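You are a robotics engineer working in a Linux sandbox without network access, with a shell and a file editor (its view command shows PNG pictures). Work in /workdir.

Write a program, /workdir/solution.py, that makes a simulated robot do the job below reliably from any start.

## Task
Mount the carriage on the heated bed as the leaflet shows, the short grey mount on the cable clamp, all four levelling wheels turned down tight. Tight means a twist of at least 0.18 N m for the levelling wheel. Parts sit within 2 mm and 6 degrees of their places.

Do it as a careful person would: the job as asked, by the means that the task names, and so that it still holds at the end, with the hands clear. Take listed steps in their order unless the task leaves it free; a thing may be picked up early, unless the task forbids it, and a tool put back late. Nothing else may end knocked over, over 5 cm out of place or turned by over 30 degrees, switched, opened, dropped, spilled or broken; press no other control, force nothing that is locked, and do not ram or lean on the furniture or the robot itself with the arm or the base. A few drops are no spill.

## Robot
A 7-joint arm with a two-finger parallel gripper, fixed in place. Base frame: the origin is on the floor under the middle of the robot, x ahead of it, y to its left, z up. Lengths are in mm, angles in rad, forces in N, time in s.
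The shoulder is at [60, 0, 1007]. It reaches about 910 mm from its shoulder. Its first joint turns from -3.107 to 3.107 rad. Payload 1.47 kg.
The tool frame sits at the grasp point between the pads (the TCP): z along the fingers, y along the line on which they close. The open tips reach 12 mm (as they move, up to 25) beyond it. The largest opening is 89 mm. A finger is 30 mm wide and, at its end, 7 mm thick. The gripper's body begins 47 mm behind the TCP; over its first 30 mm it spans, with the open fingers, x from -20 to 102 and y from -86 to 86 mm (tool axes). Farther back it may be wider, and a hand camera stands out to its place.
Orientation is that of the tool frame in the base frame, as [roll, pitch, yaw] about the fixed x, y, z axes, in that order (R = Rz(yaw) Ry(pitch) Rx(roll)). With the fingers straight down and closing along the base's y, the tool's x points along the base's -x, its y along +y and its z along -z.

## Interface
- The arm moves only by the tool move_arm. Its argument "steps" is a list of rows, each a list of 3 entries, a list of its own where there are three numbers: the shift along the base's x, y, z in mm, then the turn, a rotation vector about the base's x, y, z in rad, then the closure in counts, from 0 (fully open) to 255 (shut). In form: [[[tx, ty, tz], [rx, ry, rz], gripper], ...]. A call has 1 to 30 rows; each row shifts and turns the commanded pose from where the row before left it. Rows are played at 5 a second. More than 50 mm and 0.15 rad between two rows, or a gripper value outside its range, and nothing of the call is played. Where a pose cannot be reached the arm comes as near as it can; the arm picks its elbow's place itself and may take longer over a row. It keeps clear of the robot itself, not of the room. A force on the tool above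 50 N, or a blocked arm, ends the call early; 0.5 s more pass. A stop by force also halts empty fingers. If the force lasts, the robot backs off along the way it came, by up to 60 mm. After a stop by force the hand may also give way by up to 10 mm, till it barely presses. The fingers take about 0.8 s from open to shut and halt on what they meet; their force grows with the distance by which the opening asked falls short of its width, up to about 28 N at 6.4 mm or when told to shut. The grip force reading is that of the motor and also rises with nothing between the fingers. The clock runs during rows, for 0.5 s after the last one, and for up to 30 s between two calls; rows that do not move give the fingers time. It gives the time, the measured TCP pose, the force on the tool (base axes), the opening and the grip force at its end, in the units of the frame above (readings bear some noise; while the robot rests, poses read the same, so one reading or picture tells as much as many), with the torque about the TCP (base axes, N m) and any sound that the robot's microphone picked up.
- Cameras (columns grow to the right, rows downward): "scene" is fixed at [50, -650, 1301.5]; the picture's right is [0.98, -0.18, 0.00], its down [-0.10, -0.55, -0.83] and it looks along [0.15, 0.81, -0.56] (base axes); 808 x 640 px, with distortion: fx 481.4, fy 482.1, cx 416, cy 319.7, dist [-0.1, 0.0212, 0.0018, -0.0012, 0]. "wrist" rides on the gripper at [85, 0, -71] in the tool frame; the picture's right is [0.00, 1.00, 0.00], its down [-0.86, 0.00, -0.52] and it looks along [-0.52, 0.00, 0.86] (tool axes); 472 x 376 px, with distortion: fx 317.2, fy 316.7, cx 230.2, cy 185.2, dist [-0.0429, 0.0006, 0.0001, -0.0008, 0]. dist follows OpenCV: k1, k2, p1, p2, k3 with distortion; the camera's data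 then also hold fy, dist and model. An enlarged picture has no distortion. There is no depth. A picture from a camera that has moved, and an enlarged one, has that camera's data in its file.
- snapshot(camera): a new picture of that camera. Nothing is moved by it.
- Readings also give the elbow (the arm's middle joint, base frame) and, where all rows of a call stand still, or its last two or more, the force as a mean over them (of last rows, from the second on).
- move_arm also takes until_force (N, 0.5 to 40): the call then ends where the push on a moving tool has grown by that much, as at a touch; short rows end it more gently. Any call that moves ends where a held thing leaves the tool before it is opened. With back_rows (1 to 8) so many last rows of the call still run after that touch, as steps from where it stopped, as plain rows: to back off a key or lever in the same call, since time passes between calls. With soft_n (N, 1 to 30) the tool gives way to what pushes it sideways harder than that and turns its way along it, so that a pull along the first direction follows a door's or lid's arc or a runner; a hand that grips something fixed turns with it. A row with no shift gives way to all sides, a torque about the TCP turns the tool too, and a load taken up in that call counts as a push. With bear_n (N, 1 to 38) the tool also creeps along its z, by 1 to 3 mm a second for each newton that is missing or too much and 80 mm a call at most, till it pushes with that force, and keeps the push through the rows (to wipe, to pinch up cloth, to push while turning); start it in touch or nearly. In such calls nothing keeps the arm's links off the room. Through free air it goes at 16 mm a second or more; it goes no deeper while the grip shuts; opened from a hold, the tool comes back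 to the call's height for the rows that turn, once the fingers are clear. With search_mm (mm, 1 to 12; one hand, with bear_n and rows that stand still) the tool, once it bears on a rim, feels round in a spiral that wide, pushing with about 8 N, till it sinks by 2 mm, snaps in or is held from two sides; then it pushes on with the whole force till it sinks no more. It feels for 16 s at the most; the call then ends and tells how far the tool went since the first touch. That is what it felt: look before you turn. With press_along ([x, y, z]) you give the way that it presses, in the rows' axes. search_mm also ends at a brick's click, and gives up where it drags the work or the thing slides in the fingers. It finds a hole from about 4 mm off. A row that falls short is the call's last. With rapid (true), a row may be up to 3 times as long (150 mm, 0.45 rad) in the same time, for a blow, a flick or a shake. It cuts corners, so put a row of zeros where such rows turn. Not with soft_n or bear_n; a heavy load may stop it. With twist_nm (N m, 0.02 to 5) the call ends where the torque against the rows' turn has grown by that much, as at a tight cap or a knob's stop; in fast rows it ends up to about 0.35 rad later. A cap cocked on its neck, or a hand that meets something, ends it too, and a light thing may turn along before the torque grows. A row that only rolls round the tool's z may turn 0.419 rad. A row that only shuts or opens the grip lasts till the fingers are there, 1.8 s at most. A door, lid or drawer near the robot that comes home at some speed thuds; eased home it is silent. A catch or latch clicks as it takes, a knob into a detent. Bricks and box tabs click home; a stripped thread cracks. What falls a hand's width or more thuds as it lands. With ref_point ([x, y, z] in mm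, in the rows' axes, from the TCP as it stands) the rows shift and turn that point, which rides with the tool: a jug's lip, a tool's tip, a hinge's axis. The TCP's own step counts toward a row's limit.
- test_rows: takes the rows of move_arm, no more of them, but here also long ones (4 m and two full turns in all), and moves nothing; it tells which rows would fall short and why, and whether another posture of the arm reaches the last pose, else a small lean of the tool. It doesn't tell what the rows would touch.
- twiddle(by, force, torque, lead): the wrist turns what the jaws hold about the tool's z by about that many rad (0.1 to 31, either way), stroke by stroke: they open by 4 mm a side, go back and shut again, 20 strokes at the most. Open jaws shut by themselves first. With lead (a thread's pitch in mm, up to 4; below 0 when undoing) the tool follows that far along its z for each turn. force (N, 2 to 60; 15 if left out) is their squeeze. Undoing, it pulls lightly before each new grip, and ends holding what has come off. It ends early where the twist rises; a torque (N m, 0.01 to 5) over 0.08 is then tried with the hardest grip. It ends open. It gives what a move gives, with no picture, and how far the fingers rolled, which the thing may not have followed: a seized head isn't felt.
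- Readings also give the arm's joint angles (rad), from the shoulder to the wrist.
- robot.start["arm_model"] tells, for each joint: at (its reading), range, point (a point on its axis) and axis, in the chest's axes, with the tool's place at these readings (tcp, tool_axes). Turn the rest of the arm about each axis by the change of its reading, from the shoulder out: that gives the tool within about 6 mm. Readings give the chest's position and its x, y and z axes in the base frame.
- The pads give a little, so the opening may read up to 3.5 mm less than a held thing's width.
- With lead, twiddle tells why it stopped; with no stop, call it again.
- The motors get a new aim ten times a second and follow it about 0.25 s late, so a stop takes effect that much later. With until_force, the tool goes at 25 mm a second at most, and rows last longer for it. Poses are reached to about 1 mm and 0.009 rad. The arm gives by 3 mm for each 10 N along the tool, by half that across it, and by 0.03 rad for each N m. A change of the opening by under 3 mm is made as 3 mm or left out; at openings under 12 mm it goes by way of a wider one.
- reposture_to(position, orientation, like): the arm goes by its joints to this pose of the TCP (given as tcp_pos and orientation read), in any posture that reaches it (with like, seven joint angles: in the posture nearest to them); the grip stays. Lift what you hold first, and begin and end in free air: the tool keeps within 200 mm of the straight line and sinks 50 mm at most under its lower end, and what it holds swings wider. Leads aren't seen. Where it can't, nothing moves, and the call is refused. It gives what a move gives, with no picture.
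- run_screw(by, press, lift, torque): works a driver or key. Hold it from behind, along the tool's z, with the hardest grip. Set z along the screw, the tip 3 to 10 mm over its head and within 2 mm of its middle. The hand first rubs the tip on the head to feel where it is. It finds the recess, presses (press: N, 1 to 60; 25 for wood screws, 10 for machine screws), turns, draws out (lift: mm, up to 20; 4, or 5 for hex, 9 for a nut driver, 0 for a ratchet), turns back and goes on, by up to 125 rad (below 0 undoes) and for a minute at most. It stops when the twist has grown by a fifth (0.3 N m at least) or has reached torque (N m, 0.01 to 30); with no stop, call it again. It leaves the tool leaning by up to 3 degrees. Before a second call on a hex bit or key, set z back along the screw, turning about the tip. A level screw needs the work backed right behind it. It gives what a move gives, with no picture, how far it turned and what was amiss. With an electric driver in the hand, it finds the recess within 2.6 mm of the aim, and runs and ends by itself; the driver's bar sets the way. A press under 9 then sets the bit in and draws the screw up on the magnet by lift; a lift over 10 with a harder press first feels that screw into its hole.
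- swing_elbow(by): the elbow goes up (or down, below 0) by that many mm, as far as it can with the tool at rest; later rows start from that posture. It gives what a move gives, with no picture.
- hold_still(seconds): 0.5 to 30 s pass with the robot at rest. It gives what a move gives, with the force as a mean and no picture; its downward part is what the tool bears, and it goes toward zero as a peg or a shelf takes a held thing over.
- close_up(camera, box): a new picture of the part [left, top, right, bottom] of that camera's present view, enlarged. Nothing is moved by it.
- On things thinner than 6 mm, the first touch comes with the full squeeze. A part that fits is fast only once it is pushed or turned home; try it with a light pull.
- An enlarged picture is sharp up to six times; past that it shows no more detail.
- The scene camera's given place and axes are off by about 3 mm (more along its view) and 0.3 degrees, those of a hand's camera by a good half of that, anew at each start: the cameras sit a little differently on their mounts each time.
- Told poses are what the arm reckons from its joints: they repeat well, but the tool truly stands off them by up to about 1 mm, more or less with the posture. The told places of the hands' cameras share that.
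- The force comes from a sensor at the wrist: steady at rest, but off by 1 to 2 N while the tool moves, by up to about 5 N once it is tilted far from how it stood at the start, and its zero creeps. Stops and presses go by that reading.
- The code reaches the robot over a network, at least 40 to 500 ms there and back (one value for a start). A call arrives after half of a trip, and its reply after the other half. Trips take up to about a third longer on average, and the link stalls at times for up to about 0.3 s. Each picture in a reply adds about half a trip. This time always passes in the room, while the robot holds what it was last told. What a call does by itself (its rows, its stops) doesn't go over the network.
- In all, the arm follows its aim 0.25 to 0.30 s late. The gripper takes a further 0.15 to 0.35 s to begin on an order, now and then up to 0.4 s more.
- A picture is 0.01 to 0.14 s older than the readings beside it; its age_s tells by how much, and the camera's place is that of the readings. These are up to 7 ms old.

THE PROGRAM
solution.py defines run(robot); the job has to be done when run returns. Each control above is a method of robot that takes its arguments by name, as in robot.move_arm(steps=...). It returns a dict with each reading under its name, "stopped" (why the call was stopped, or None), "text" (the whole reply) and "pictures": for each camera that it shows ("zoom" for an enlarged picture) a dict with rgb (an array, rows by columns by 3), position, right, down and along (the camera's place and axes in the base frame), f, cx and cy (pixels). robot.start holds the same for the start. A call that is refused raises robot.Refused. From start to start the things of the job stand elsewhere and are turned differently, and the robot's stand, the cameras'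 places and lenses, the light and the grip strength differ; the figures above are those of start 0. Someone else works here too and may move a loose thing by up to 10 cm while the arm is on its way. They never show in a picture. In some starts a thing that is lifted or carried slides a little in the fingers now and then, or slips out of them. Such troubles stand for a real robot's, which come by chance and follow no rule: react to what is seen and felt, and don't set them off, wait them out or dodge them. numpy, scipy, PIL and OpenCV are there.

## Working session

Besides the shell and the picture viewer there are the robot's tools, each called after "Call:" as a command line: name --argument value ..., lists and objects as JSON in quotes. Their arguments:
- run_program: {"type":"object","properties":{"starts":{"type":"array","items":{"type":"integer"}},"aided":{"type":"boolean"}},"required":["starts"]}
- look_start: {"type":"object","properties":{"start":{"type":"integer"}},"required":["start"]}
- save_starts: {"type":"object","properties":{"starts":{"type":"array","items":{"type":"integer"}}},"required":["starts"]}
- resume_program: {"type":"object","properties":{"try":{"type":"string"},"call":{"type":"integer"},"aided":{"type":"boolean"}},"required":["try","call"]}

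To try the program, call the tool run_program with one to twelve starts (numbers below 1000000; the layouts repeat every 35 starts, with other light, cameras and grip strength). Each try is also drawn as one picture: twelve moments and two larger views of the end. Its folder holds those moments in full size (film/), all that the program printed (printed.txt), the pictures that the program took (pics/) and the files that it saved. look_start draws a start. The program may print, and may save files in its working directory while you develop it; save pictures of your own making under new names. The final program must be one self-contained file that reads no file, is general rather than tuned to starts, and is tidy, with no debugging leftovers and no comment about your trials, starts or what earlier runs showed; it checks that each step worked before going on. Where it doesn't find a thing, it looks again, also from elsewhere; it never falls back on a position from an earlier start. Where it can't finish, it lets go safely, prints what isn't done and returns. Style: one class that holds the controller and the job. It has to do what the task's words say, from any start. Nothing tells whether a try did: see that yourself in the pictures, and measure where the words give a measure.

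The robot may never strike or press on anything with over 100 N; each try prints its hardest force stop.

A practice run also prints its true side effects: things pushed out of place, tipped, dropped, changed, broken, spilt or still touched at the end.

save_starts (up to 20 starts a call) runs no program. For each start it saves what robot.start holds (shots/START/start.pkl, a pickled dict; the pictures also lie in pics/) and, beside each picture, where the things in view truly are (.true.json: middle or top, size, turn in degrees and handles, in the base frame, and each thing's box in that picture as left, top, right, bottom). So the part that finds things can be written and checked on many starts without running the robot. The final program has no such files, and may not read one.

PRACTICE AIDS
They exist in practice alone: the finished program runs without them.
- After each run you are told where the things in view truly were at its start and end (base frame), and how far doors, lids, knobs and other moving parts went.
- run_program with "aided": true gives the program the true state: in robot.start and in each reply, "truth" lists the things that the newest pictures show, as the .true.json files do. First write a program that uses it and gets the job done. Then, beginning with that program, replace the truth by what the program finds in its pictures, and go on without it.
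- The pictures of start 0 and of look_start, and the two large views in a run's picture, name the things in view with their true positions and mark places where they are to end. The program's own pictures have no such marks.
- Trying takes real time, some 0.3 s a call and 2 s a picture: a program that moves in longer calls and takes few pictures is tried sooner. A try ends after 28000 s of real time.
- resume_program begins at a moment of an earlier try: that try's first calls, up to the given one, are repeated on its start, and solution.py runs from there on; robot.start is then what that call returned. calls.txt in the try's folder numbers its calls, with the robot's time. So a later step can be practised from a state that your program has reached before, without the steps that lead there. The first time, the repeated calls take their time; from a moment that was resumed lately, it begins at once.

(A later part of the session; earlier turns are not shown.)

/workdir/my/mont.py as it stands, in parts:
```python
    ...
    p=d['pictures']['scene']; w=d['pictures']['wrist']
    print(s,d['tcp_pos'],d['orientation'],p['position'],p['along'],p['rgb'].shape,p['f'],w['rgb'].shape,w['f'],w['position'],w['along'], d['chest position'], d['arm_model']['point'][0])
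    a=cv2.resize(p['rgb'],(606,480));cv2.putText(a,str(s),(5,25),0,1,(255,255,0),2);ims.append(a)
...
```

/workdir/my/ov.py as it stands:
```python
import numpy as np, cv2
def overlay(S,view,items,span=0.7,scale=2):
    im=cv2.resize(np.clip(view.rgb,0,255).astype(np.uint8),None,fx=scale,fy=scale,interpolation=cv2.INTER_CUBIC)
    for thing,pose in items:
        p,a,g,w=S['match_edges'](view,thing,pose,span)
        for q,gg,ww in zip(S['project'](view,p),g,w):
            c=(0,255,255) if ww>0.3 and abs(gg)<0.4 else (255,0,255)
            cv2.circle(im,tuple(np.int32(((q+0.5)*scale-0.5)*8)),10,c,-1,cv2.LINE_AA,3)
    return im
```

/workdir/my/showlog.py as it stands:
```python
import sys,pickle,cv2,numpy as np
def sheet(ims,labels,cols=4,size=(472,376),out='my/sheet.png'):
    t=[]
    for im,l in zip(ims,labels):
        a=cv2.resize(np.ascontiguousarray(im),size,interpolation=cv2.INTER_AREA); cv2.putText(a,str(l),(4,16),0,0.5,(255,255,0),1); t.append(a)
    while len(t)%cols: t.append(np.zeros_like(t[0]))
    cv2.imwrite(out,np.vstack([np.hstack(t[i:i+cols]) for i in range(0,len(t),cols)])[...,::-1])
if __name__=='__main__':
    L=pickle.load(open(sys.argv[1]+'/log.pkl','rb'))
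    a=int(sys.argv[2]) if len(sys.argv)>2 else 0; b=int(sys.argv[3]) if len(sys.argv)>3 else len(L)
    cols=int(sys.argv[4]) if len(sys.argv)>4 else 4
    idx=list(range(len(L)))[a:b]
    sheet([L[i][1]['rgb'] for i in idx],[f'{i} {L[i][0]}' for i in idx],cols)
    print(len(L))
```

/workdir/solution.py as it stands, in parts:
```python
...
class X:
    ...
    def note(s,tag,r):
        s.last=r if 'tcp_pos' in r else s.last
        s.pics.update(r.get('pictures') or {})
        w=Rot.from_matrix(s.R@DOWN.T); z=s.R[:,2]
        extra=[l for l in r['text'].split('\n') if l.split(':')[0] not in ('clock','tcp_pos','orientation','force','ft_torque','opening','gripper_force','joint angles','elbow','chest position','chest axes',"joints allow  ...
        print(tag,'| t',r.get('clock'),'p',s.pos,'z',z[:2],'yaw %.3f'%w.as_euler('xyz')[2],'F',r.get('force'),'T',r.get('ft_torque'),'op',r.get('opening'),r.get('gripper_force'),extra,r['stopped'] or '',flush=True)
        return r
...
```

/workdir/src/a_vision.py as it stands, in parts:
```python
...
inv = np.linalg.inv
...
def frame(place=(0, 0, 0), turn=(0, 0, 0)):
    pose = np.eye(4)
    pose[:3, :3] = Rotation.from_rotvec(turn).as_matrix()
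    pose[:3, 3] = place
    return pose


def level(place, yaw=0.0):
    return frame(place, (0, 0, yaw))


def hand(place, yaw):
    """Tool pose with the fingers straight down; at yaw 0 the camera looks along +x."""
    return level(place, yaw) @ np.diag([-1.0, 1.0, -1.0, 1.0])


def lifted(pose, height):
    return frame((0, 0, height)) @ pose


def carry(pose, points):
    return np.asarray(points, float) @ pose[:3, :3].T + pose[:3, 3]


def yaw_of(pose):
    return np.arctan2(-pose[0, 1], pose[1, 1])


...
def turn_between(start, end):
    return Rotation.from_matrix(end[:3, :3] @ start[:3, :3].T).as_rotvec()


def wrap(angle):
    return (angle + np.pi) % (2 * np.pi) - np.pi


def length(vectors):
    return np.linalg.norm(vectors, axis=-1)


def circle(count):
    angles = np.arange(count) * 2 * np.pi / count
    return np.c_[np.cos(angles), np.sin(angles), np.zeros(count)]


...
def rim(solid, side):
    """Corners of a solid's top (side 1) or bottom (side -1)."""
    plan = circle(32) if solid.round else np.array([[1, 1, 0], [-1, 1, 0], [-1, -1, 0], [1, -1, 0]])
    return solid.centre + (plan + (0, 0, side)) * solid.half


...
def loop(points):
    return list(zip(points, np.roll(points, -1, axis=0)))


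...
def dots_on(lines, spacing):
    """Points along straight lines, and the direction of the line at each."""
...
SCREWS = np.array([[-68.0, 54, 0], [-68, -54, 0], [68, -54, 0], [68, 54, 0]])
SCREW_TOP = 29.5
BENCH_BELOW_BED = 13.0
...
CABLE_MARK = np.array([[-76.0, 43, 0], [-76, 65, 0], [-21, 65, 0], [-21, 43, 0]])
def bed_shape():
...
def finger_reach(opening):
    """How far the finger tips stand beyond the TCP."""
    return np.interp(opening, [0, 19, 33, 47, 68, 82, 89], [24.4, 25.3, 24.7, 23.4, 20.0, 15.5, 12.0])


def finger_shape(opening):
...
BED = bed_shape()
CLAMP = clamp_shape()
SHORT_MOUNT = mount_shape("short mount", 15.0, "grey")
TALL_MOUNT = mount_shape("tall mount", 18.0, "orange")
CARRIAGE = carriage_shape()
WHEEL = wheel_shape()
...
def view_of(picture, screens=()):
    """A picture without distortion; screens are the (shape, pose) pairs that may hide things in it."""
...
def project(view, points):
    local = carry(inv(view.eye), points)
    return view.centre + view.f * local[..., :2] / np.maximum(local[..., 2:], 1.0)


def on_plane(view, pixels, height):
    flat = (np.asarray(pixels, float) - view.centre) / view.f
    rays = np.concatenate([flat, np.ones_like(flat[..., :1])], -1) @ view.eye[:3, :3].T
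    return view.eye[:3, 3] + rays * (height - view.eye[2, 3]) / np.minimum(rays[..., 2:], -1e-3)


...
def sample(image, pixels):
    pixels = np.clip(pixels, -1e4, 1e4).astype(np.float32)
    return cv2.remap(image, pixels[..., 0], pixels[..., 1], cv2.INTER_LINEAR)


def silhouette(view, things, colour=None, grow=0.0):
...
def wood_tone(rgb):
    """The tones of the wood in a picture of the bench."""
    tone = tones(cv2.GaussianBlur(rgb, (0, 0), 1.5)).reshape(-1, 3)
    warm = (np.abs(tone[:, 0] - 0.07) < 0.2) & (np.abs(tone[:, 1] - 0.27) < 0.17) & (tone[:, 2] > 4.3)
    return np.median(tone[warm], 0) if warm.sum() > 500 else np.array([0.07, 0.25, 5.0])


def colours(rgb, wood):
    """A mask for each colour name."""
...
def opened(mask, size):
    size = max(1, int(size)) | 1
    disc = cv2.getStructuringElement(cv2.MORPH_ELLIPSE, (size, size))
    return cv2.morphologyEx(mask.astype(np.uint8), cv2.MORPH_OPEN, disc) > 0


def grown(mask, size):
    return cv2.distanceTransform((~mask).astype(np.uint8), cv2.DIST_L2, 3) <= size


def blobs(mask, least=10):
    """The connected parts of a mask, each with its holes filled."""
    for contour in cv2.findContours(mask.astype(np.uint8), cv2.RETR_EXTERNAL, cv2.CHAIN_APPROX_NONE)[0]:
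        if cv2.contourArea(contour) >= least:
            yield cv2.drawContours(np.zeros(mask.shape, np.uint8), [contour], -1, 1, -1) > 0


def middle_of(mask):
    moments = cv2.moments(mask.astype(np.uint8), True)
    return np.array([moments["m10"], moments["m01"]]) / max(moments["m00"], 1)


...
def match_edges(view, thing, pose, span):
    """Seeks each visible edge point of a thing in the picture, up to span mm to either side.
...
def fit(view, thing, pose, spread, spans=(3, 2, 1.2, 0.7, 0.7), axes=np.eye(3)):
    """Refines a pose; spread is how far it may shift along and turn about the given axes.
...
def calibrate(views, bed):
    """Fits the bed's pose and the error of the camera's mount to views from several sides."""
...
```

View /workdir/my/sheet.png

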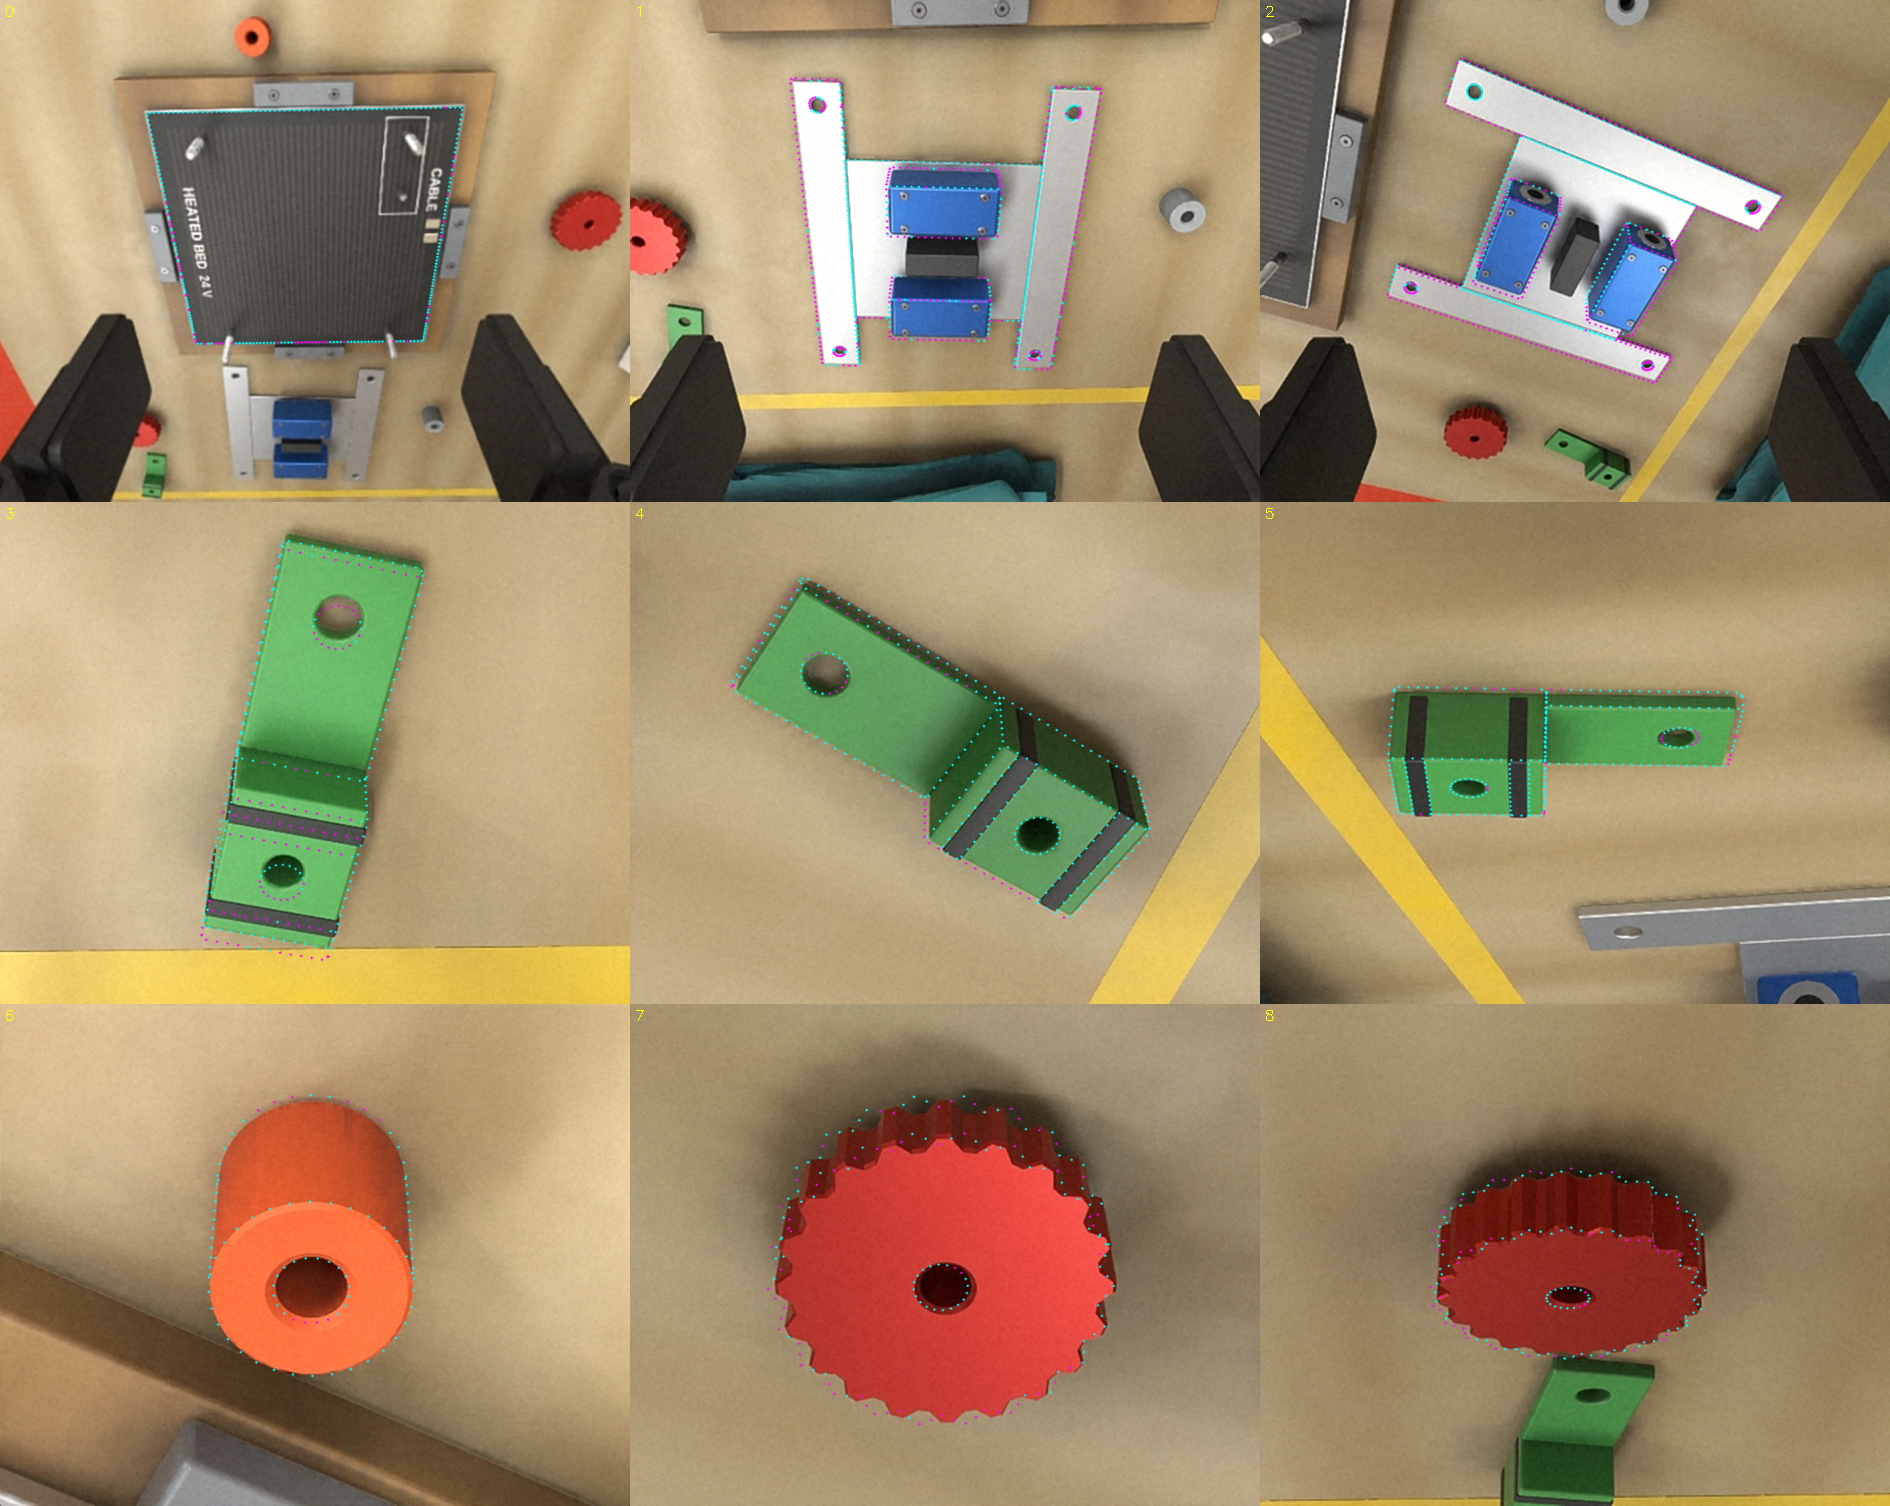

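```bash
cd /workdir && cat > my/t2.py <<'E'
import sys,pickle,time; sys.path.insert(0,'my')
src=open('src/a_vision.py').read()
exec(src)
from ov import overlay
from showlog import sheet
np.set_printoptions(precision=2,suppress=True,linewidth=200)
A=pickle.load(open('runs/005_start7/log.pkl','rb')); B=pickle.load(open('runs/006_start7/log.pkl','rb'))
def V(e,mount=np.eye(4)):
    r=e[2]; T=np.eye(4); T[:3,:3]=Rotation.from_euler('xyz',r['orientation']).as_matrix(); T[:3,3]=r['tcp_pos']
    v=view_of(e[1],[(finger_shape(r['opening']),T)]); v.eye=v.eye@mount; return v
for b in (0,5,10):
    s=V(A[b])
    for i in range(b+1,b+5):
        z=V(A[i]); k=z.f/s.f
        U,W=np.meshgrid(np.arange(472),np.arange(376)); px=(np.stack([U,W],-1)-z.centre)/k+s.centre
        up=cv2.remap(s.rgb,*px.astype(np.float32).transpose(2,0,1).copy(),cv2.INTER_CUBIC).mean(-1)
        zz=cv2.GaussianBlur(z.rgb.mean(-1),(0,0),k*0.8)
        M=np.eye(2,3,dtype=np.float32); c,M=cv2.findTransformECC(zz,up,M,cv2.MOTION_TRANSLATION)
        print(i,round(c,3),M[:,2]/k,(z.eye-s.eye)[:3,3],end=' ; ')
    print()
for plate in (81.5,81.8,82.1,82.4):
    PLATE=plate; BED=bed_shape()
    vs=[V(A[i]) for i in range(15) if i%5]
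    bed,mount=calibrate(vs,level((481,339,753),-np.pi/4))
    g=[match_edges(v,BED,bed,1.0) for v in vs]
    print(plate,bed[:3,3],np.degrees(yaw_of(bed)),mount[:3,3],turn_between(np.eye(4),mount)*1000,np.sqrt(np.mean(np.concatenate([x[2] for x in g])**2)))
E
python3 my/t2.py
```

```text
1 0.981 [-0.89 -0.35] [-0.1  0.   0.2] ; 2 0.992 [-0.4   0.24] [-0.2  0.   0.3] ; 3 0.987 [-0.55  0.27] [ 0.  -0.1  0.4] ; 4 0.98 [-0.39  0.24] [ 0.1 -0.1  0.4] ; 
6 0.975 [-0.48 -0.42] [0.  0.  0.2] ; 7 0.989 [-0.07 -0.11] [-0.1  0.   0.3] ; 8 0.989 [ 0.03 -0.1 ] [-0.1  0.   0.4] ; 9 0.97 [-0.25 -0.19] [-0.1  0.   0.5] ; 
11 0.963 [-0.63 -0.04] [ 0.1  0.  -0.2] ; 12 0.982 [-1.01  0.07] [ 0.1  0.  -0.2] ; 13 0.987 [-1.11 -0.09] [ 0.1  0.  -0.2] ; 14 0.988 [-0.86 -0.17] [ 0.1  0.  -0.1] ; 
81.5 [481.26 338.64 752.39] -45.026136582726636 [0.36 0.08 0.01] [-1.36  0.38  0.02] 0.10769654294923522
81.8 [481.27 338.63 751.54] -45.02577456328784 [ 0.36 -0.3  -0.22] [-1.16  0.4   0.04] 0.10972855931872473
82.1 [481.29 338.63 750.69] -45.02705861857074 [ 0.35 -0.66 -0.44] [-0.94  0.52  0.11] 0.11141813146948516
82.4 [481.29 338.63 749.84] -45.027398491823 [ 0.35 -1.04 -0.68] [-0.73  0.53  0.11] 0.11460016878565583
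```

```bash
cd /workdir && cat > src/b_find.py <<'E'


# ---------------------------------------------------------------- finding things

def plan_view(view, centre, half, step):
    """The picture laid flat on a level plane: colours, a mask of what is seen, and the points."""
    ticks = np.arange(-half, half, step)
    points = carry(centre, np.stack([*np.meshgrid(ticks, ticks), np.zeros((len(ticks),) * 2)], -1))
    pixels = project(view, points)
    clear = ~silhouette(view, view.screens, grow=2) & (view.rgb.max(-1) > 0)
    return sample(view.rgb, pixels), sample(clear.astype(np.float32), pixels) > 0.99, points


def spot_beds(view, height):
    """Poses of the dark squares on wood that could be the bed, the likeliest first."""
    step = 3.0
    rgb, seen, points = plan_view(view, level((0, 0, height)), 1100, step)
    masks = colours(rgb, wood_tone(rgb[::2, ::2]))
    found = []
    for blob in blobs(opened(masks["grey"] & (masks["bright"] < -0.3) & seen, 3), 1000):
        core = opened(blob, 60 / step)
        around = grown(core, 40 / step) & ~grown(core, 10 / step) & seen
        if core.sum() < 900 or around.sum() < 100:
            continue
        _, sides, angle = cv2.minAreaRect(np.argwhere(core)[:, ::-1].astype(np.float32))
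        scale = np.mean(sides) * step / (2 * PLATE)
        merit = masks["wood"][around].mean() * min(sides) / max(sides) * core.sum() / np.prod(sides)
        if merit > 0.35 and 0.65 < scale < 1.5:
            eye = view.eye[:3, 3]
            middle = points[core].mean(0)
            found.append((merit - abs(np.log(scale)), level(middle, np.radians(angle)),
                          level(eye + (middle - eye) / scale, np.radians(angle))))
    return [entry[1:] for entry in sorted(found, key=lambda entry: -entry[0])]


def turn_by_mark(view, bed):
    """Turns the bed's pose so that the printed cable box lies at its first screw; None without one."""
    points, ways = dots_on(loop(CABLE_MARK), 2.0)
    offsets = np.array([-3, -1, 0, 1, 3])[:, None] * np.cross(ways, (0, 0, 1))[:, None]
    poses = [bed @ level((0, 0, 0), quarter * np.pi / 2) for quarter in range(4)]
    marks = []
    for pose in poses:
        grey = sample(view.rgb, project(view, carry(pose, points[:, None] + offsets))).mean(-1)
        marks.append(np.mean(grey[:, 1:4].max(1) > 1.15 * grey[:, [0, 4]].max(1)))
    return poses[np.argmax(marks)] if max(marks) > 0.45 else None


def spot_parts(view, thing, wood, bench):
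    """Patches of a part's colour and about its size, as (place, mask) pairs."""
    masks = colours(view.rgb, wood)
    mask = masks[thing.colour] & (view.rgb.max(-1) > 20)
    if thing.colour in ("red", "orange"):
        mask = (masks["red"] | masks["orange"]) & (masks["bright"] > -1.6)
    if thing.colour == "grey":
        plate = silhouette(view, view.screens, "black", 1.5)
        mask &= masks["bright"] > np.where(plate, -0.42, -1.3)
    mask &= ~silhouette(view, view.screens, thing.colour, 1.5)
    mask &= ~silhouette(view, view.screens[:1], grow=1.5)
    mm = view.f / (view.eye[2, 3] - bench)
    mask = opened(mask, (4 if thing.colour == "grey" else 1.5) * mm)
    found = []
    for group in blobs(grown(mask, {"blue": 19, "green": 3}.get(thing.colour, 0) * mm)):
        patch = group & mask if thing is CARRIAGE else group & ~grown(~group, 3 * mm * (thing is CLAMP))
        place = on_plane(view, middle_of(patch), bench + thing.height / 2)
        expected = silhouette(view, [(thing, level(place - thing.middle))], thing.colour).sum()
        if patch.any() and 0.5 * expected < patch.sum() < 1.6 * expected:
            found.append((place, patch))
    return found


def resting_pose(view, thing, patch, floor):
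    """The pose in which a part lying on a level floor best explains a patch, and how well it does."""
    target, trials = middle_of(patch), []
    for rest, period in [(np.eye(4), thing.ways_round and (np.pi if thing is CARRIAGE else 2 * np.pi))]:
        for yaw in np.arange(0, period or 0.1, 0.15):
            pose = level((0, 0, 0), yaw) @ rest
            pose = lifted(pose, floor - carry(pose, thing.hull)[:, 2].min())
            height = carry(pose, thing.middle)[2]
            pose = frame(on_plane(view, target, height) - carry(pose, thing.middle)) @ pose
            drawn = silhouette(view, [(thing, pose)], thing.colour)
            pose = frame(on_plane(view, target, height) - on_plane(view, middle_of(drawn), height)) @ pose
            drawn = silhouette(view, [(thing, pose)], thing.colour)
            trials.append(((drawn & patch).sum() / max((drawn | patch).sum(), 1), pose))
    trials.sort(key=lambda trial: -trial[0])
    poses = [pose for _, pose in trials[:3]]
    if thing is WHEEL:
        poses = [pose @ level((0, 0, 0), turn) for pose in poses for turn in (0, 0.07, 0.14, 0.21)]
    return max((fit(view, thing, pose, (5, 5, 0.3, 1e-3, 1e-3, 0.2)) for pose in poses), key=lambda f: f[1])


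def spot_leaflet(views, bed, wood):
    """The foot of the leaflet behind the bed, as a pose (x along it, y into it) and half its length."""
    step, feet = 2.0, []
    for view in views:
        bare = SimpleNamespace(**{**vars(view), "screens": view.screens[:1]})
        rgb, seen, points = plan_view(bare, lifted(bed, -BENCH_BELOW_BED), 500, step)
        masks = colours(rgb, wood)
        paper = opened(masks["grey"] & (masks["bright"] > -0.25) & seen, 5)
        for blob in blobs(grown(paper, 3), 4000):
            front = blob.argmax(0)
            for column in np.flatnonzero(blob.any(0) & (front > 300)):
                before = (slice(front[column] - 5, front[column]), column)
                if (masks["wood"][before] & seen[before]).all():
                    feet.append(points[front[column] + 3, column])
    if len(feet) < 50:
        return None
    feet = carry(inv(bed), feet)
    votes = []
    for turn in np.arange(-0.7, 0.7, 0.015):
        depth = feet @ (-np.sin(turn), np.cos(turn), 0)
        counts, limits = np.histogram(depth, np.arange(0, 700, 3))
        counts = np.convolve(counts, (1, 1, 1), "same")
        votes.append((counts.max(), turn, limits[counts.argmax()] + 1.5))
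    _, turn, depth = max(votes)
    line = level((0, 0, -BENCH_BELOW_BED), turn) @ frame((0, depth, 0))
    feet = carry(inv(line), feet)
    left, right = np.percentile(feet[np.abs(feet[:, 1]) < 6, 0], (0.5, 99.5))
    half = (right - left) / 2 + max(0.0, LEAFLET_WIDTH - (right - left))
    return bed @ line @ frame(((left + right) / 2, 0, 0)), half


LEAFLET_WIDTH, LEAFLET_HEIGHT, LEAFLET_LEAN = 420.0, 270.0, 0.42
E
cat > src/c_job.py <<'E'


# ---------------------------------------------------------------- the robot and its job

FULL_OPENING = 88.8
SHUT = 255
HAND_POINTS = np.array([(x, side * y, z) for side in (-1, 1) for x, y, z in (
    (-20, 86, -47), (20, 86, -47), (-20, 55, 5), (20, 55, 5), (-45, 60, -90), (45, 60, -90),
    (108, 28, -47), (120, 28, -80), (-60, 50, -160), (60, 50, -160))], float)


class BedAssembler:
    def __init__(self, robot):
        self.robot = robot
        self.state = robot.start
        self.closure = 0
        self.shoulder = np.array(robot.start["arm_model"]["point"][0][:2], float)
        self.wrist = view_of(robot.start["pictures"]["wrist"])
        self.camera = inv(self.tool) @ self.wrist.eye
        self.mount = np.eye(4)
        self.bed = self.bench = self.wood = self.leaflet = None
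        self.placed = []
        self.sighted = []
        self.held = self.grasp = None

    # ------------------------------------------------------------ arm

    @property
    def tool(self):
        return frame(self.state["tcp_pos"], Rotation.from_euler("xyz", self.state["orientation"]).as_rotvec())

    def play(self, rows, **guards):
        """Plays (shift, turn) rows; tells why they were stopped, if they were."""
        steps = [[list(map(float, shift)), list(map(float, turn)), self.closure] for shift, turn in rows]
        for first in range(0, len(steps), 30):
            self.state = self.robot.move_arm(steps=steps[first:first + 30], **guards)
            if self.state["stopped"]:
                return self.state["stopped"]
        return None

    def set_opening(self, opening):
        self.closure = int(np.clip(round((FULL_OPENING - opening) / 0.35), 0, SHUT)) if opening else SHUT
        self.play([(np.zeros(3), np.zeros(3))] * 3)

    def bearing(self, place):
        return np.arctan2(place[1] - self.shoulder[1], place[0] - self.shoulder[0])

    def last_joint(self, pose):
        """The angle of the last joint at this pose, with the elbow up."""
        return wrap(np.pi + self.bearing(pose[:3, 3]) - yaw_of(pose))

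    def path(self, start, goal, step=40.0):
        """Poses on the straight way to a goal; the hand turns the way that its last joint allows."""
        spin = (wrap(self.bearing(goal[:3, 3]) - self.bearing(start[:3, 3]))
                + self.last_joint(start) - self.last_joint(goal))
        if length(turn_between(start, goal)) < 0.1 and length(goal[:2, 3] - start[:2, 3]) < 30:
            spin = wrap(spin)
        tilt, shift = turn_between(level((0, 0, 0), spin) @ start, goal), goal[:3, 3] - start[:3, 3]
        count = int(max(length(shift) / step, (abs(spin) + length(tilt)) / 0.14)) + 1
        poses = []
        for part in np.linspace(0, 1, count + 1):
            pose = frame(turn=part * tilt) @ level((0, 0, 0), part * spin) @ start
            pose[:3, 3] = start[:3, 3] + part * shift
            poses.append(pose)
        return poses

    def follow(self, poses, rest=2, **guards):
        rows = [(b[:3, 3] - a[:3, 3], turn_between(a, b)) for a, b in zip(poses, poses[1:])]
        return self.play(rows + [(np.zeros(3), np.zeros(3))] * rest, **guards)

    def move(self, goal, step=40.0, rest=2, **guards):
        return self.follow(self.path(self.tool, goal, step), rest, **guards)

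    def settle(self, goal, points, within=0.4):
        """Nudges the hand until these points of the tool frame stand over their goals."""
        for _ in range(8):
            errors = carry(goal, points) - carry(self.tool, points)
            if length(errors[:, :2]).max() < within:
                break
            turn = turn_between(self.tool, goal) * (length(turn_between(self.tool, goal)) > 0.006)
            shift = errors.mean(0) - np.cross(turn, carry(self.tool, points).mean(0) - self.tool[:3, 3])
            self.play([(0.7 * shift, 0.7 * turn), (np.zeros(3), np.zeros(3))])
            within += 0.04

    def headroom(self, pose):
        """How far the hand keeps from the leaflet at this pose."""
        if self.leaflet is None:
            return np.inf
        foot, half = self.leaflet
        points = HAND_POINTS if self.held is None else np.vstack([HAND_POINTS, carry(self.grasp, self.held.hull)])
        x, y, z = carry(inv(foot) @ pose, points).T
        return np.max([z * LEAFLET_LEAN - y, np.abs(x) - half, z - LEAFLET_HEIGHT], 0).min()

    def travel(self, goal):
        """Goes to a pose over everything that stands on the bench, and round the leaflet."""
        points = carry(self.grasp, self.held.hull) if self.held else [(0, 0, 30)]
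        hang = max(np.max(-np.asarray(points) @ pose[2, :3]) for pose in (self.tool, goal))
        safe = self.bed[2, 3] + (55 if CARRIAGE in [thing for thing, _ in self.placed] else 45) + hang
        start, end = (lifted(pose, max(0.0, safe - pose[2, 3])) for pose in (self.tool, goal))
        routes = [[start, end]]
        for way in (-30, -80):
            hub = carry(self.bed, (0, way, max(start[2, 3], end[2, 3]) - self.bed[2, 3]))
            routes.append([start] + [frame(hub - pose[:3, 3]) @ pose for pose in (start, end)] + [end])
        paths = []
        for route in routes:
            stops = [self.tool] + route + [goal]
            paths.append(stops[:1] + [pose for a, b in zip(stops, stops[1:]) if not np.allclose(a, b)
                                      for pose in self.path(a, b)[1:]])
        enough = min(20.0, self.headroom(self.tool) - 1, self.headroom(goal) - 1)
        path = max(paths, key=lambda poses: min(enough, min(map(self.headroom, poses))))
        return self.follow(path)

    def reposture(self, goal):
        place = goal[:3, 3]
        self.state = self.robot.reposture_to(
            position=place.tolist(), orientation=Rotation.from_matrix(goal[:3, :3]).as_euler("xyz").tolist(),
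            like=[float(self.bearing(place)), 0.0, 0.0, 1.9, 0.0, 1.2, float(self.last_joint(goal))])
        self.play([(np.zeros(3), np.zeros(3))] * 2)

    def ease(self, pose):
        """How comfortable a tool pose is: below 0 it is ruled out."""
        joint = abs(self.last_joint(pose))
        return min((2.8 - joint) * 100, self.headroom(pose) - 8, 30.0) + 0.5 * joint

    def easy_yaw(self, place):
        yaws = self.bearing(place) - np.r_[0.6:6:0.2]
        return max(yaws, key=lambda yaw: self.ease(hand(place, yaw)) - 0.3 * abs(self.last_joint(hand(place, yaw))
                                                                                 - self.last_joint(self.tool)))

    # ------------------------------------------------------------ looking

    def look(self, points=None, margin=1.0):
        """A picture from the hand's camera, enlarged round these points if there are any."""
        if points is None:
            picture = self.robot.snapshot(camera="wrist")["pictures"]["wrist"]
        else:
            self.wrist.eye = self.tool @ self.camera @ self.mount
            size, pixels = self.wrist.size, project(self.wrist, points)
            half = size * np.clip(((np.ptp(pixels, axis=0) * margin + 12) / size).max(), 1 / 6, 0.97) / 2
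            middle = np.clip((pixels.min(0) + pixels.max(0)) / 2, half, size - half)
            box = [int(value) for value in np.r_[middle - half, middle + half].round()]
            picture = self.robot.close_up(camera="wrist", box=box)["pictures"]["zoom"]
        screens = [(finger_shape(self.state["opening"]), self.tool)] + self.placed
        if self.bed is not None:
            screens.append((BED, self.bed))
        view = view_of(picture, screens)
        view.eye = view.eye @ self.mount
        return view

    def viewpoint(self, place, yaw, distance):
        """The tool pose from which the camera looks at a place from that far."""
        pose = hand((0, 0, 0), yaw)
        return frame(place - carry(pose @ self.camera, (0, 0, distance))) @ pose

    def find_bed(self):
        """Finds the bed from the start's pictures, else from further places round the robot."""
        start, pictures = self.tool, self.robot.start["pictures"]
        views = [view_of(pictures["scene"]), view_of(pictures["wrist"], [(finger_shape(self.state["opening"]), start)])]
        height, high = start[2, 3] - 290, max(start[2, 3], self.robot.start["chest position"][2] + 40)
        self.set_opening(12)
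        for sweep in (0.0, -0.6, 0.6, -1.2, 1.2, -1.8):
            for rough, _ in [guess for view in views for guess in spot_beds(view, height)[:2]]:
                if self.confirm_bed(rough[:3, 3], high):
                    return
            bearing = self.bearing(start[:3, 3]) + sweep
            place = np.r_[self.shoulder + 400 * np.array([np.cos(bearing), np.sin(bearing)]), high + 60]
            self.reposture(hand(place, bearing - 0.5))
            views = [self.look(), view_of(self.robot.snapshot(camera="scene")["pictures"]["scene"])]
        raise RuntimeError("the heated bed was not found")

    def confirm_bed(self, place, high):
        if not 300 < length(place[:2] - self.shoulder) < 850:
            return False
        goal = self.viewpoint(place, self.bearing(place) - 0.7, 250)
        self.reposture(lifted(goal, high - goal[2, 3]))
        view = self.look()
        for _, bed in spot_beds(view, place[2])[:2]:
            bed, _ = fit(view, BED, bed, (20, 20, 20, 1e-4, 1e-4, 0.2), (14, 9, 6, 4, 3))
            close = self.look(carry(bed, BED.hull))
            bed, quality = fit(close, BED, bed, (9, 9, 9, 1e-4, 1e-4, 0.1), (5, 3, 2, 1.5))
            bed = turn_by_mark(close, bed)
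            if quality > 0.5 and bed is not None:
                self.bed, self.bench, self.wood = bed, bed[2, 3] - BENCH_BELOW_BED, wood_tone(view.rgb)
                return True
        return False

    def survey(self, offset=(0, 0)):
        """Looks over the bench from above and notes where loose parts seem to lie."""
        self.set_opening(12)
        facing, views = yaw_of(self.bed) + np.pi / 2, []
        for x, y in ((130, -150), (130, 60), (-170, 60), (-170, -150)):
            place = carry(self.bed, (x + offset[0], y + offset[1], 290))
            yaw = min(facing, self.bearing(place) - 0.4)
            self.travel(hand(place, yaw))
            views.append(self.look())
        self.leaflet = self.leaflet or spot_leaflet(views, self.bed, self.wood)
        self.sighted = []
        for view in views:
            masks = colours(view.rgb, self.wood)
            ground = masks["wood"] | silhouette(view, view.screens[1:])
            for thing in (CLAMP, SHORT_MOUNT, TALL_MOUNT, CARRIAGE, WHEEL):
                for place, patch in spot_parts(view, thing, self.wood, self.bench):
                    reach = 22 if thing is CARRIAGE else 3
                    around = grown(patch, reach + 6) & ~grown(patch, reach)
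                    merit = ground[around].mean() + 0.5 * (thing is CARRIAGE)
                    if merit > 0.5 and length(place[:2] - self.shoulder) < 870:
                        self.sighted.append((merit, thing, place))
        self.sighted.sort(key=lambda entry: -entry[0])

    def calibrate(self):
        """Measures the bed and the camera's mount from three sides, and their height by a light touch."""
        views, middle = [], self.bed[:3, 3]
        for side in (0.5, 2.0, 3.6, 5.4):
            goal = self.viewpoint(middle, self.bearing(middle) - side, 230)
            self.travel(lifted(goal, max(0.0, 20 - self.headroom(goal)) / LEAFLET_LEAN))
            for corner in rim(BED.solids[0], 1):
                views.append(self.look(carry(self.bed, 0.9 * corner + 22 * circle(8))))
        self.bed, self.mount = calibrate(views, self.bed)
        self.set_opening(8)
        place = self.bed[:3, 3] + (0, 0, finger_reach(8))
        touch = hand(place, self.easy_yaw(place))
        self.travel(lifted(touch, 10))
        if not self.move(lifted(touch, -8), 1.5, 0, until_force=2.5):
            raise RuntimeError("the bed is not where the pictures show it")
        self.play([(np.zeros(3), np.zeros(3))] * 2)
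        error = self.tool[2, 3] - place[2]
        self.bed = lifted(self.bed, error)
        self.bench = self.bed[2, 3] - BENCH_BELOW_BED
        self.mount = inv(self.camera) @ frame((0, 0, -error)) @ self.camera @ self.mount

    def measure(self, thing, place):
        """The pose of the part nearest to a place in the present view, and that view."""
        wide = self.look()
        spots = sorted(spot_parts(wide, thing, self.wood, self.bench), key=lambda spot: length(spot[0] - place))
        for spot, patch in spots[:3]:
            pose, _ = resting_pose(wide, thing, patch, self.bench)
            close = self.look(carry(pose, thing.hull), 1.3)
            turns = (0, 0.07, 0.14, 0.21) if thing is WHEEL else (0,)
            pose, quality = max((fit(close, thing, pose @ level((0, 0, 0), turn), (5, 5, 0.3, 1e-3, 1e-3, 0.2))
                                 for turn in turns), key=lambda f: f[1])
            self.log("measure", thing.name, pose[:3, 3], yaw_of(pose), quality)
            if quality > 0.45:
                return pose, wide
        return None, wide

    def locate(self, thing):
        """Brings the camera over a loose part of this kind; gives its pose and the view."""
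        for offset in ((0, 0), (-60, 40), (70, -30), None):
            while True:
                entry = next((entry for entry in self.sighted if entry[1] is thing), None)
                if entry is None:
                    break
                place = entry[2]
                self.sighted = [other for other in self.sighted if other[1] is not thing or length(other[2] - place) > 18]
                far = 260 if thing is CARRIAGE else 200
                self.travel(self.viewpoint(place, self.easy_yaw(place + (0, 0, 90)), far))
                pose, view = self.measure(thing, place)
                if pose is not None:
                    return pose, view
            if offset is not None:
                self.survey(offset)
        raise RuntimeError(f"no {thing.name} was found")

    # ------------------------------------------------------------ handling

    def grip_pose(self, thing, pose, view):
        """The tool pose for taking a part, with the fingers as clear of its neighbours as may be."""
        place = carry(pose, thing.grip) + (0, 0, finger_reach(thing.width))
        rgb, seen, points = plan_view(view, level(carry(pose, thing.middle * (1, 1, 0))), 90, 1.5)
        own = sample(silhouette(view, [(thing, pose)], grow=3).astype(np.float32), project(view, points)) > 0
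        clutter = opened(~colours(rgb, self.wood)["wood"] & seen & ~own, 3)
        clutter |= np.abs(carry(inv(self.bed), points)[..., :2]).max(-1) < 98
        others = points[clutter]
        if thing.ways_round:
            yaws = yaw_of(pose) + (thing is CARRIAGE) * np.pi / 2 + np.array([0, np.pi])
        else:
            yaws = np.arange(0, 2 * np.pi, 0.1)

        def merit(yaw):
            goal = hand(place, yaw)
            beyond = np.abs(carry(inv(goal), others)[:, :2]) - (15, (thing.width + thing.gap) / 2 + 8)
            room = beyond.max(1).min() if len(others) and not thing.ways_round else 10
            turn = abs(self.last_joint(goal) - self.last_joint(self.tool))
            return min(self.ease(goal), 12 + 3 * min(room, 6)) + 0.1 * self.ease(goal) - 0.3 * turn

        return hand(place, max(yaws, key=merit))

    def pick(self, thing):
        """Takes a loose part; tells whether it is held."""
        pose, view = self.locate(thing)
        goal = self.grip_pose(thing, pose, view)
        self.set_opening(thing.width + thing.gap)
        self.travel(lifted(goal, 75 if thing is CARRIAGE else 35))
        view = self.look(carry(pose, thing.hull), 1.3)
        again, quality = fit(view, thing, pose, (3, 3, 0.3, 1e-3, 1e-3, 0.1))
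        self.log("again", again[:3, 3] - pose[:3, 3], quality, "headroom", self.headroom(goal), "j7", self.last_joint(goal))
        if quality < 0.45:
            self.sighted.insert(0, (1.0, thing, pose[:3, 3]))
            return False
        turn = wrap(yaw_of(again) - yaw_of(pose)) * bool(thing.ways_round)
        goal = hand(carry(again, thing.grip) + (0, 0, finger_reach(thing.width)), yaw_of(goal) + turn)
        self.move(lifted(goal, thing.height + 3), rest=0)
        self.settle(lifted(goal, thing.height + 3), np.array([[0, 0, 25.0]]), 0.7)
        if self.move(frame((0, 0, goal[2, 3] - self.tool[2, 3])) @ self.tool, 5, 0, until_force=5):
            self.move(lifted(self.tool, 40))
            self.sighted.insert(0, (1.0, thing, pose[:3, 3]))
            return False
        self.set_opening(0)
        self.log("gripped", self.state["opening"], self.state["gripper_force"], self.state["force"])
        if not -4.5 < self.state["opening"] - thing.width < 2:
            self.set_opening(thing.width + thing.gap)
            self.move(lifted(self.tool, 40))
            self.sighted.insert(0, (1.0, thing, pose[:3, 3]))
            return False
        view = self.look(carry(again, thing.hull), 1.4)
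        pose, quality = fit(view, thing, again, (3, 3, 0.3, 0.005, 0.005, 0.1))
        self.held, self.grasp = thing, inv(self.tool) @ pose
        free, q = fit(view, thing, pose, (3, 3, 3, 0.1, 0.1, 0.1))
        self.log("in hand", self.grasp[:3, 3], quality, "free", (inv(self.tool) @ free)[:3, 3] - self.grasp[:3, 3], turn_between(pose, free), q)
        return True

    def aim(self, thing, seat):
        """The tool pose that brings the held part to its seat."""
        upright = frame(turn=turn_between(self.tool @ self.grasp, level((0, 0, 0), yaw_of(self.tool @ self.grasp))))
        if not thing.ways_round:
            yaw = self.easy_yaw(seat[:3, 3] + (0, 0, 28))
            own = yaw_of(self.tool @ self.grasp) - yaw_of(self.tool)
            return level(seat[:3, 3], yaw + own) @ inv(self.grasp)
        turns = (0, np.pi) if thing is CARRIAGE else (0,)
        return max((seat @ level((0, 0, 0), turn) @ inv(self.grasp) for turn in turns), key=self.ease)

    def put(self, thing, seat):
        """Threads the held part on its screws and lowers it to its seat; tells whether it got there."""
        goal = self.aim(thing, seat)
        seat = goal @ self.grasp
        clear = self.bed[2, 3] + SCREW_TOP - seat[2, 3]
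        self.travel(lifted(goal, clear + 14))
        for attempt in range(3):
            pose = self.tool @ self.grasp
            view = self.look(carry(pose, thing.hull), 1.5)
            pose, quality = fit(view, thing, pose, (3, 1, 0.3, 0.005, 0.02, 0.02), axes=self.tool[:3, :3])
            free, q = fit(view, thing, pose, (3, 3, 3, 0.1, 0.1, 0.1))
            grasp = inv(self.tool) @ pose
            self.log("over", self.state["opening"], self.state["force"], "moved", grasp[:3, 3] - self.grasp[:3, 3], turn_between(self.grasp, grasp), quality,
                     "free", (inv(self.tool) @ free)[:3, 3] - grasp[:3, 3], turn_between(pose, free), q)
            if quality < 0.4 or self.state["opening"] < thing.width - 5:
                raise RuntimeError("lost")
            self.grasp = grasp
            near = carry(inv(self.bed), seat[:3, 3]) * (1, 1, 0)
            view = self.look(carry(self.bed, near + 45 * circle(8) * (3 if thing is CARRIAGE else 1)))
            view.screens[-1:] = [(thing, pose)]
            bed, quality = fit(view, BED, self.bed, (1, 1, 0.1, 1e-4, 1e-4, 1e-3), (2, 1.2, 0.7))
            self.log("bed", bed[:3, 3] - self.bed[:3, 3], quality)
            goal = bed @ inv(self.bed) @ seat @ inv(self.grasp)
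            self.move(lifted(goal, clear + 3), rest=0)
            self.settle(lifted(goal, clear + 3), carry(self.grasp, thing.holes))
            self.log("settled", (self.tool @ self.grasp - goal @ self.grasp)[:3, 3])
            stopped = self.move(lifted(self.tool, goal[2, 3] - 2 - self.tool[2, 3]), 2, 0, until_force=6)
            self.log("lowered", self.tool[:3, 3] - goal[:3, 3], self.state["force"], bool(stopped))
            if self.tool[2, 3] - goal[2, 3] < (9.5 if thing is WHEEL else 1.5):
                return True
            self.move(lifted(goal, clear + 14))
        raise RuntimeError("blocked")

    def release(self):
        self.set_opening(self.held.width + 9)
        self.held = None
        self.move(lifted(self.tool, 35))

    def install(self, thing, seat):
        while not self.pick(thing):
            pass
        self.put(thing, seat)
        if thing is WHEEL:
            return self.tighten(seat)
        self.release()
        view = self.look(carry(seat, thing.hull), 1.4)
        pose, quality = fit(view, thing, seat, (3, 3, 1, 0.02, 0.02, 0.1))
        self.log("seated", thing.name, pose[:3, 3] - seat[:3, 3], turn_between(seat, pose), quality)
        self.placed.append((thing, seat))

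    def tighten(self, seat):
        raise RuntimeError("todo")

    def log(self, *words):
        print(f"{self.state['clock']:6.1f}", *[np.round(w, 3) if isinstance(w, (float, np.ndarray)) else w for w in words])

    def run(self):
        self.find_bed()
        self.log("bed", self.bed[:3, 3], yaw_of(self.bed), self.wood)
        self.survey()
        self.log("leaflet", self.leaflet and (carry(inv(self.bed), self.leaflet[0][:3, 3]), self.leaflet[1]))
        self.log([(round(m, 2), t.name[:5], *p[:2].round().astype(int).tolist()) for m, t, p in self.sighted])
        self.calibrate()
        self.log("bed", self.bed[:3, 3], yaw_of(self.bed), self.mount[:3, 3], turn_between(np.eye(4), self.mount))
        steps = [(CLAMP, SCREWS[0]), (SHORT_MOUNT, SCREWS[0] + (0, 0, 3))]
        steps += [(TALL_MOUNT, screw) for screw in SCREWS[1:]] + [(CARRIAGE, (0, 0, 18))]
        steps += [(WHEEL, screw + (0, 0, 21)) for screw in SCREWS]
        for thing, place in steps:
            self.install(thing, self.bed @ frame(place))


def run(robot):
    BedAssembler(robot).run()
E
cat > src/dev.py <<'E'


import pickle, traceback
np.set_printoptions(precision=2, suppress=True, linewidth=220)
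_run = run
class _Proxy:
    def __init__(s, robot):
        s._r = robot; s.start = robot.start; s.Refused = robot.Refused; s.calls = []
    def __getattr__(s, name):
        def call(**kw):
            try:
                r = getattr(s._r, name)(**kw)
            except s.Refused as e:
                print('REFUSED', name, e); s.calls.append((name, kw, str(e))); raise
            q = dict(r); q['pictures'] = {c: {k: v for k, v in p.items() if k != 'rgb'} for c, p in (r.get('pictures') or {}).items()}
            s.calls.append((name, kw, q))
            extra = [l for l in r['text'].split('\n') if l.split(':')[0] not in ('clock','tcp_pos','orientation','force','mean force','ft_torque','opening','gripper_force','joint angles','elbow','chest position','chest axes',"joints allow a turn about the tool's z of")]
            if name not in ('close_up', 'snapshot') and extra and not (len(extra) == 1 and 'by as much as was asked' in extra[0]):
                print('   #', len(s.calls), name, extra)
            return r
        return call
def _log(self, *words):
    print(f"{self.state['clock']:6.1f} #{len(self.robot.calls)}", *[(round(float(w), 2) if isinstance(w, float) else w) for w in words], flush=True)
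BedAssembler.log = _log
def run(robot):
    p = _Proxy(robot)
    job = BedAssembler(p)
    try:
        job.run()
    except Exception:
        traceback.print_exc(file=__import__('sys').stdout)
    pickle.dump((robot.start, p.calls), open('calls.pkl', 'wb'))
    pickle.dump({k: getattr(job, k) for k in ('bed', 'bench', 'wood', 'leaflet', 'mount', 'grasp', 'camera')}, open('job.pkl', 'wb'))
E
cat > my/build.sh <<'E'
cd /workdir; cat src/a_vision.py src/b_find.py src/c_job.py "$@" > solution.py; python3 -m py_compile solution.py
E
cat > my/t3.py <<'E'
import sys,pickle,time
exec(open('src/a_vision.py').read()+open('src/b_find.py').read())
np.set_printoptions(precision=0,suppress=True,linewidth=200)
for s in range(12):
    d=pickle.load(open(f'shots/{s}/start.pkl','rb')); T=frame(d['tcp_pos'],Rotation.from_euler('xyz',d['orientation']).as_rotvec())
    t=time.time()
    print(s,[[ (a[:3,3],b[2,3].round()) for a,b in spot_beds(v,750)] for v in (view_of(d['pictures']['scene']),view_of(d['pictures']['wrist'],[(finger_shape(88.8),T)]))],round(time.time()-t,1))
E
python3 my/t3.py | sed 's/array//g;s/np.float64//g'; sed -i 's/height, high = start\[2, 3\] - 290, /height, high = BENCH_GUESS, /; s/^SHUT = 255/SHUT = 255\nBENCH_GUESS = 750.0/' src/c_job.py; sh my/build.sh src/dev.py
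```

```text
0 [[(([586., 224., 750.]), (765.0))], []] 0.7
1 [[(([659., 307., 750.]), (772.0))], [(([630., 329., 750.]), (620.0))]] 0.5
2 [[(([517., 293., 750.]), (765.0))], [(([514., 302., 750.]), (760.0))]] 0.5
3 [[(([592., 228., 750.]), (765.0))], [(([588., 250., 750.]), (724.0))]] 0.7
4 [[(([406., 341., 750.]), (765.0))], [(([410., 338., 750.]), (763.0))]] 0.5
5 [[(([582., 380., 750.]), (762.0))], [(([593., 370., 750.]), (764.0))]] 0.5
6 [[(([448., 369., 750.]), (782.0))], [(([443., 369., 750.]), (758.0))]] 0.5
7 [[(([482., 332., 750.]), (772.0))], [(([480., 335., 750.]), (760.0))]] 0.5
8 [[(([479., 410., 750.]), (781.0))], [(([482., 407., 750.]), (758.0))]] 0.5
9 [[(([519., 303., 750.]), (755.0))], [(([525., 301., 750.]), (751.0))]] 0.6
10 [[(([553., 262., 750.]), (768.0))], [(([550., 267., 750.]), (751.0))]] 0.6
11 [[(([627., 258., 750.]), (765.0))], [(([625., 271., 750.]), (765.0))]] 0.6
```

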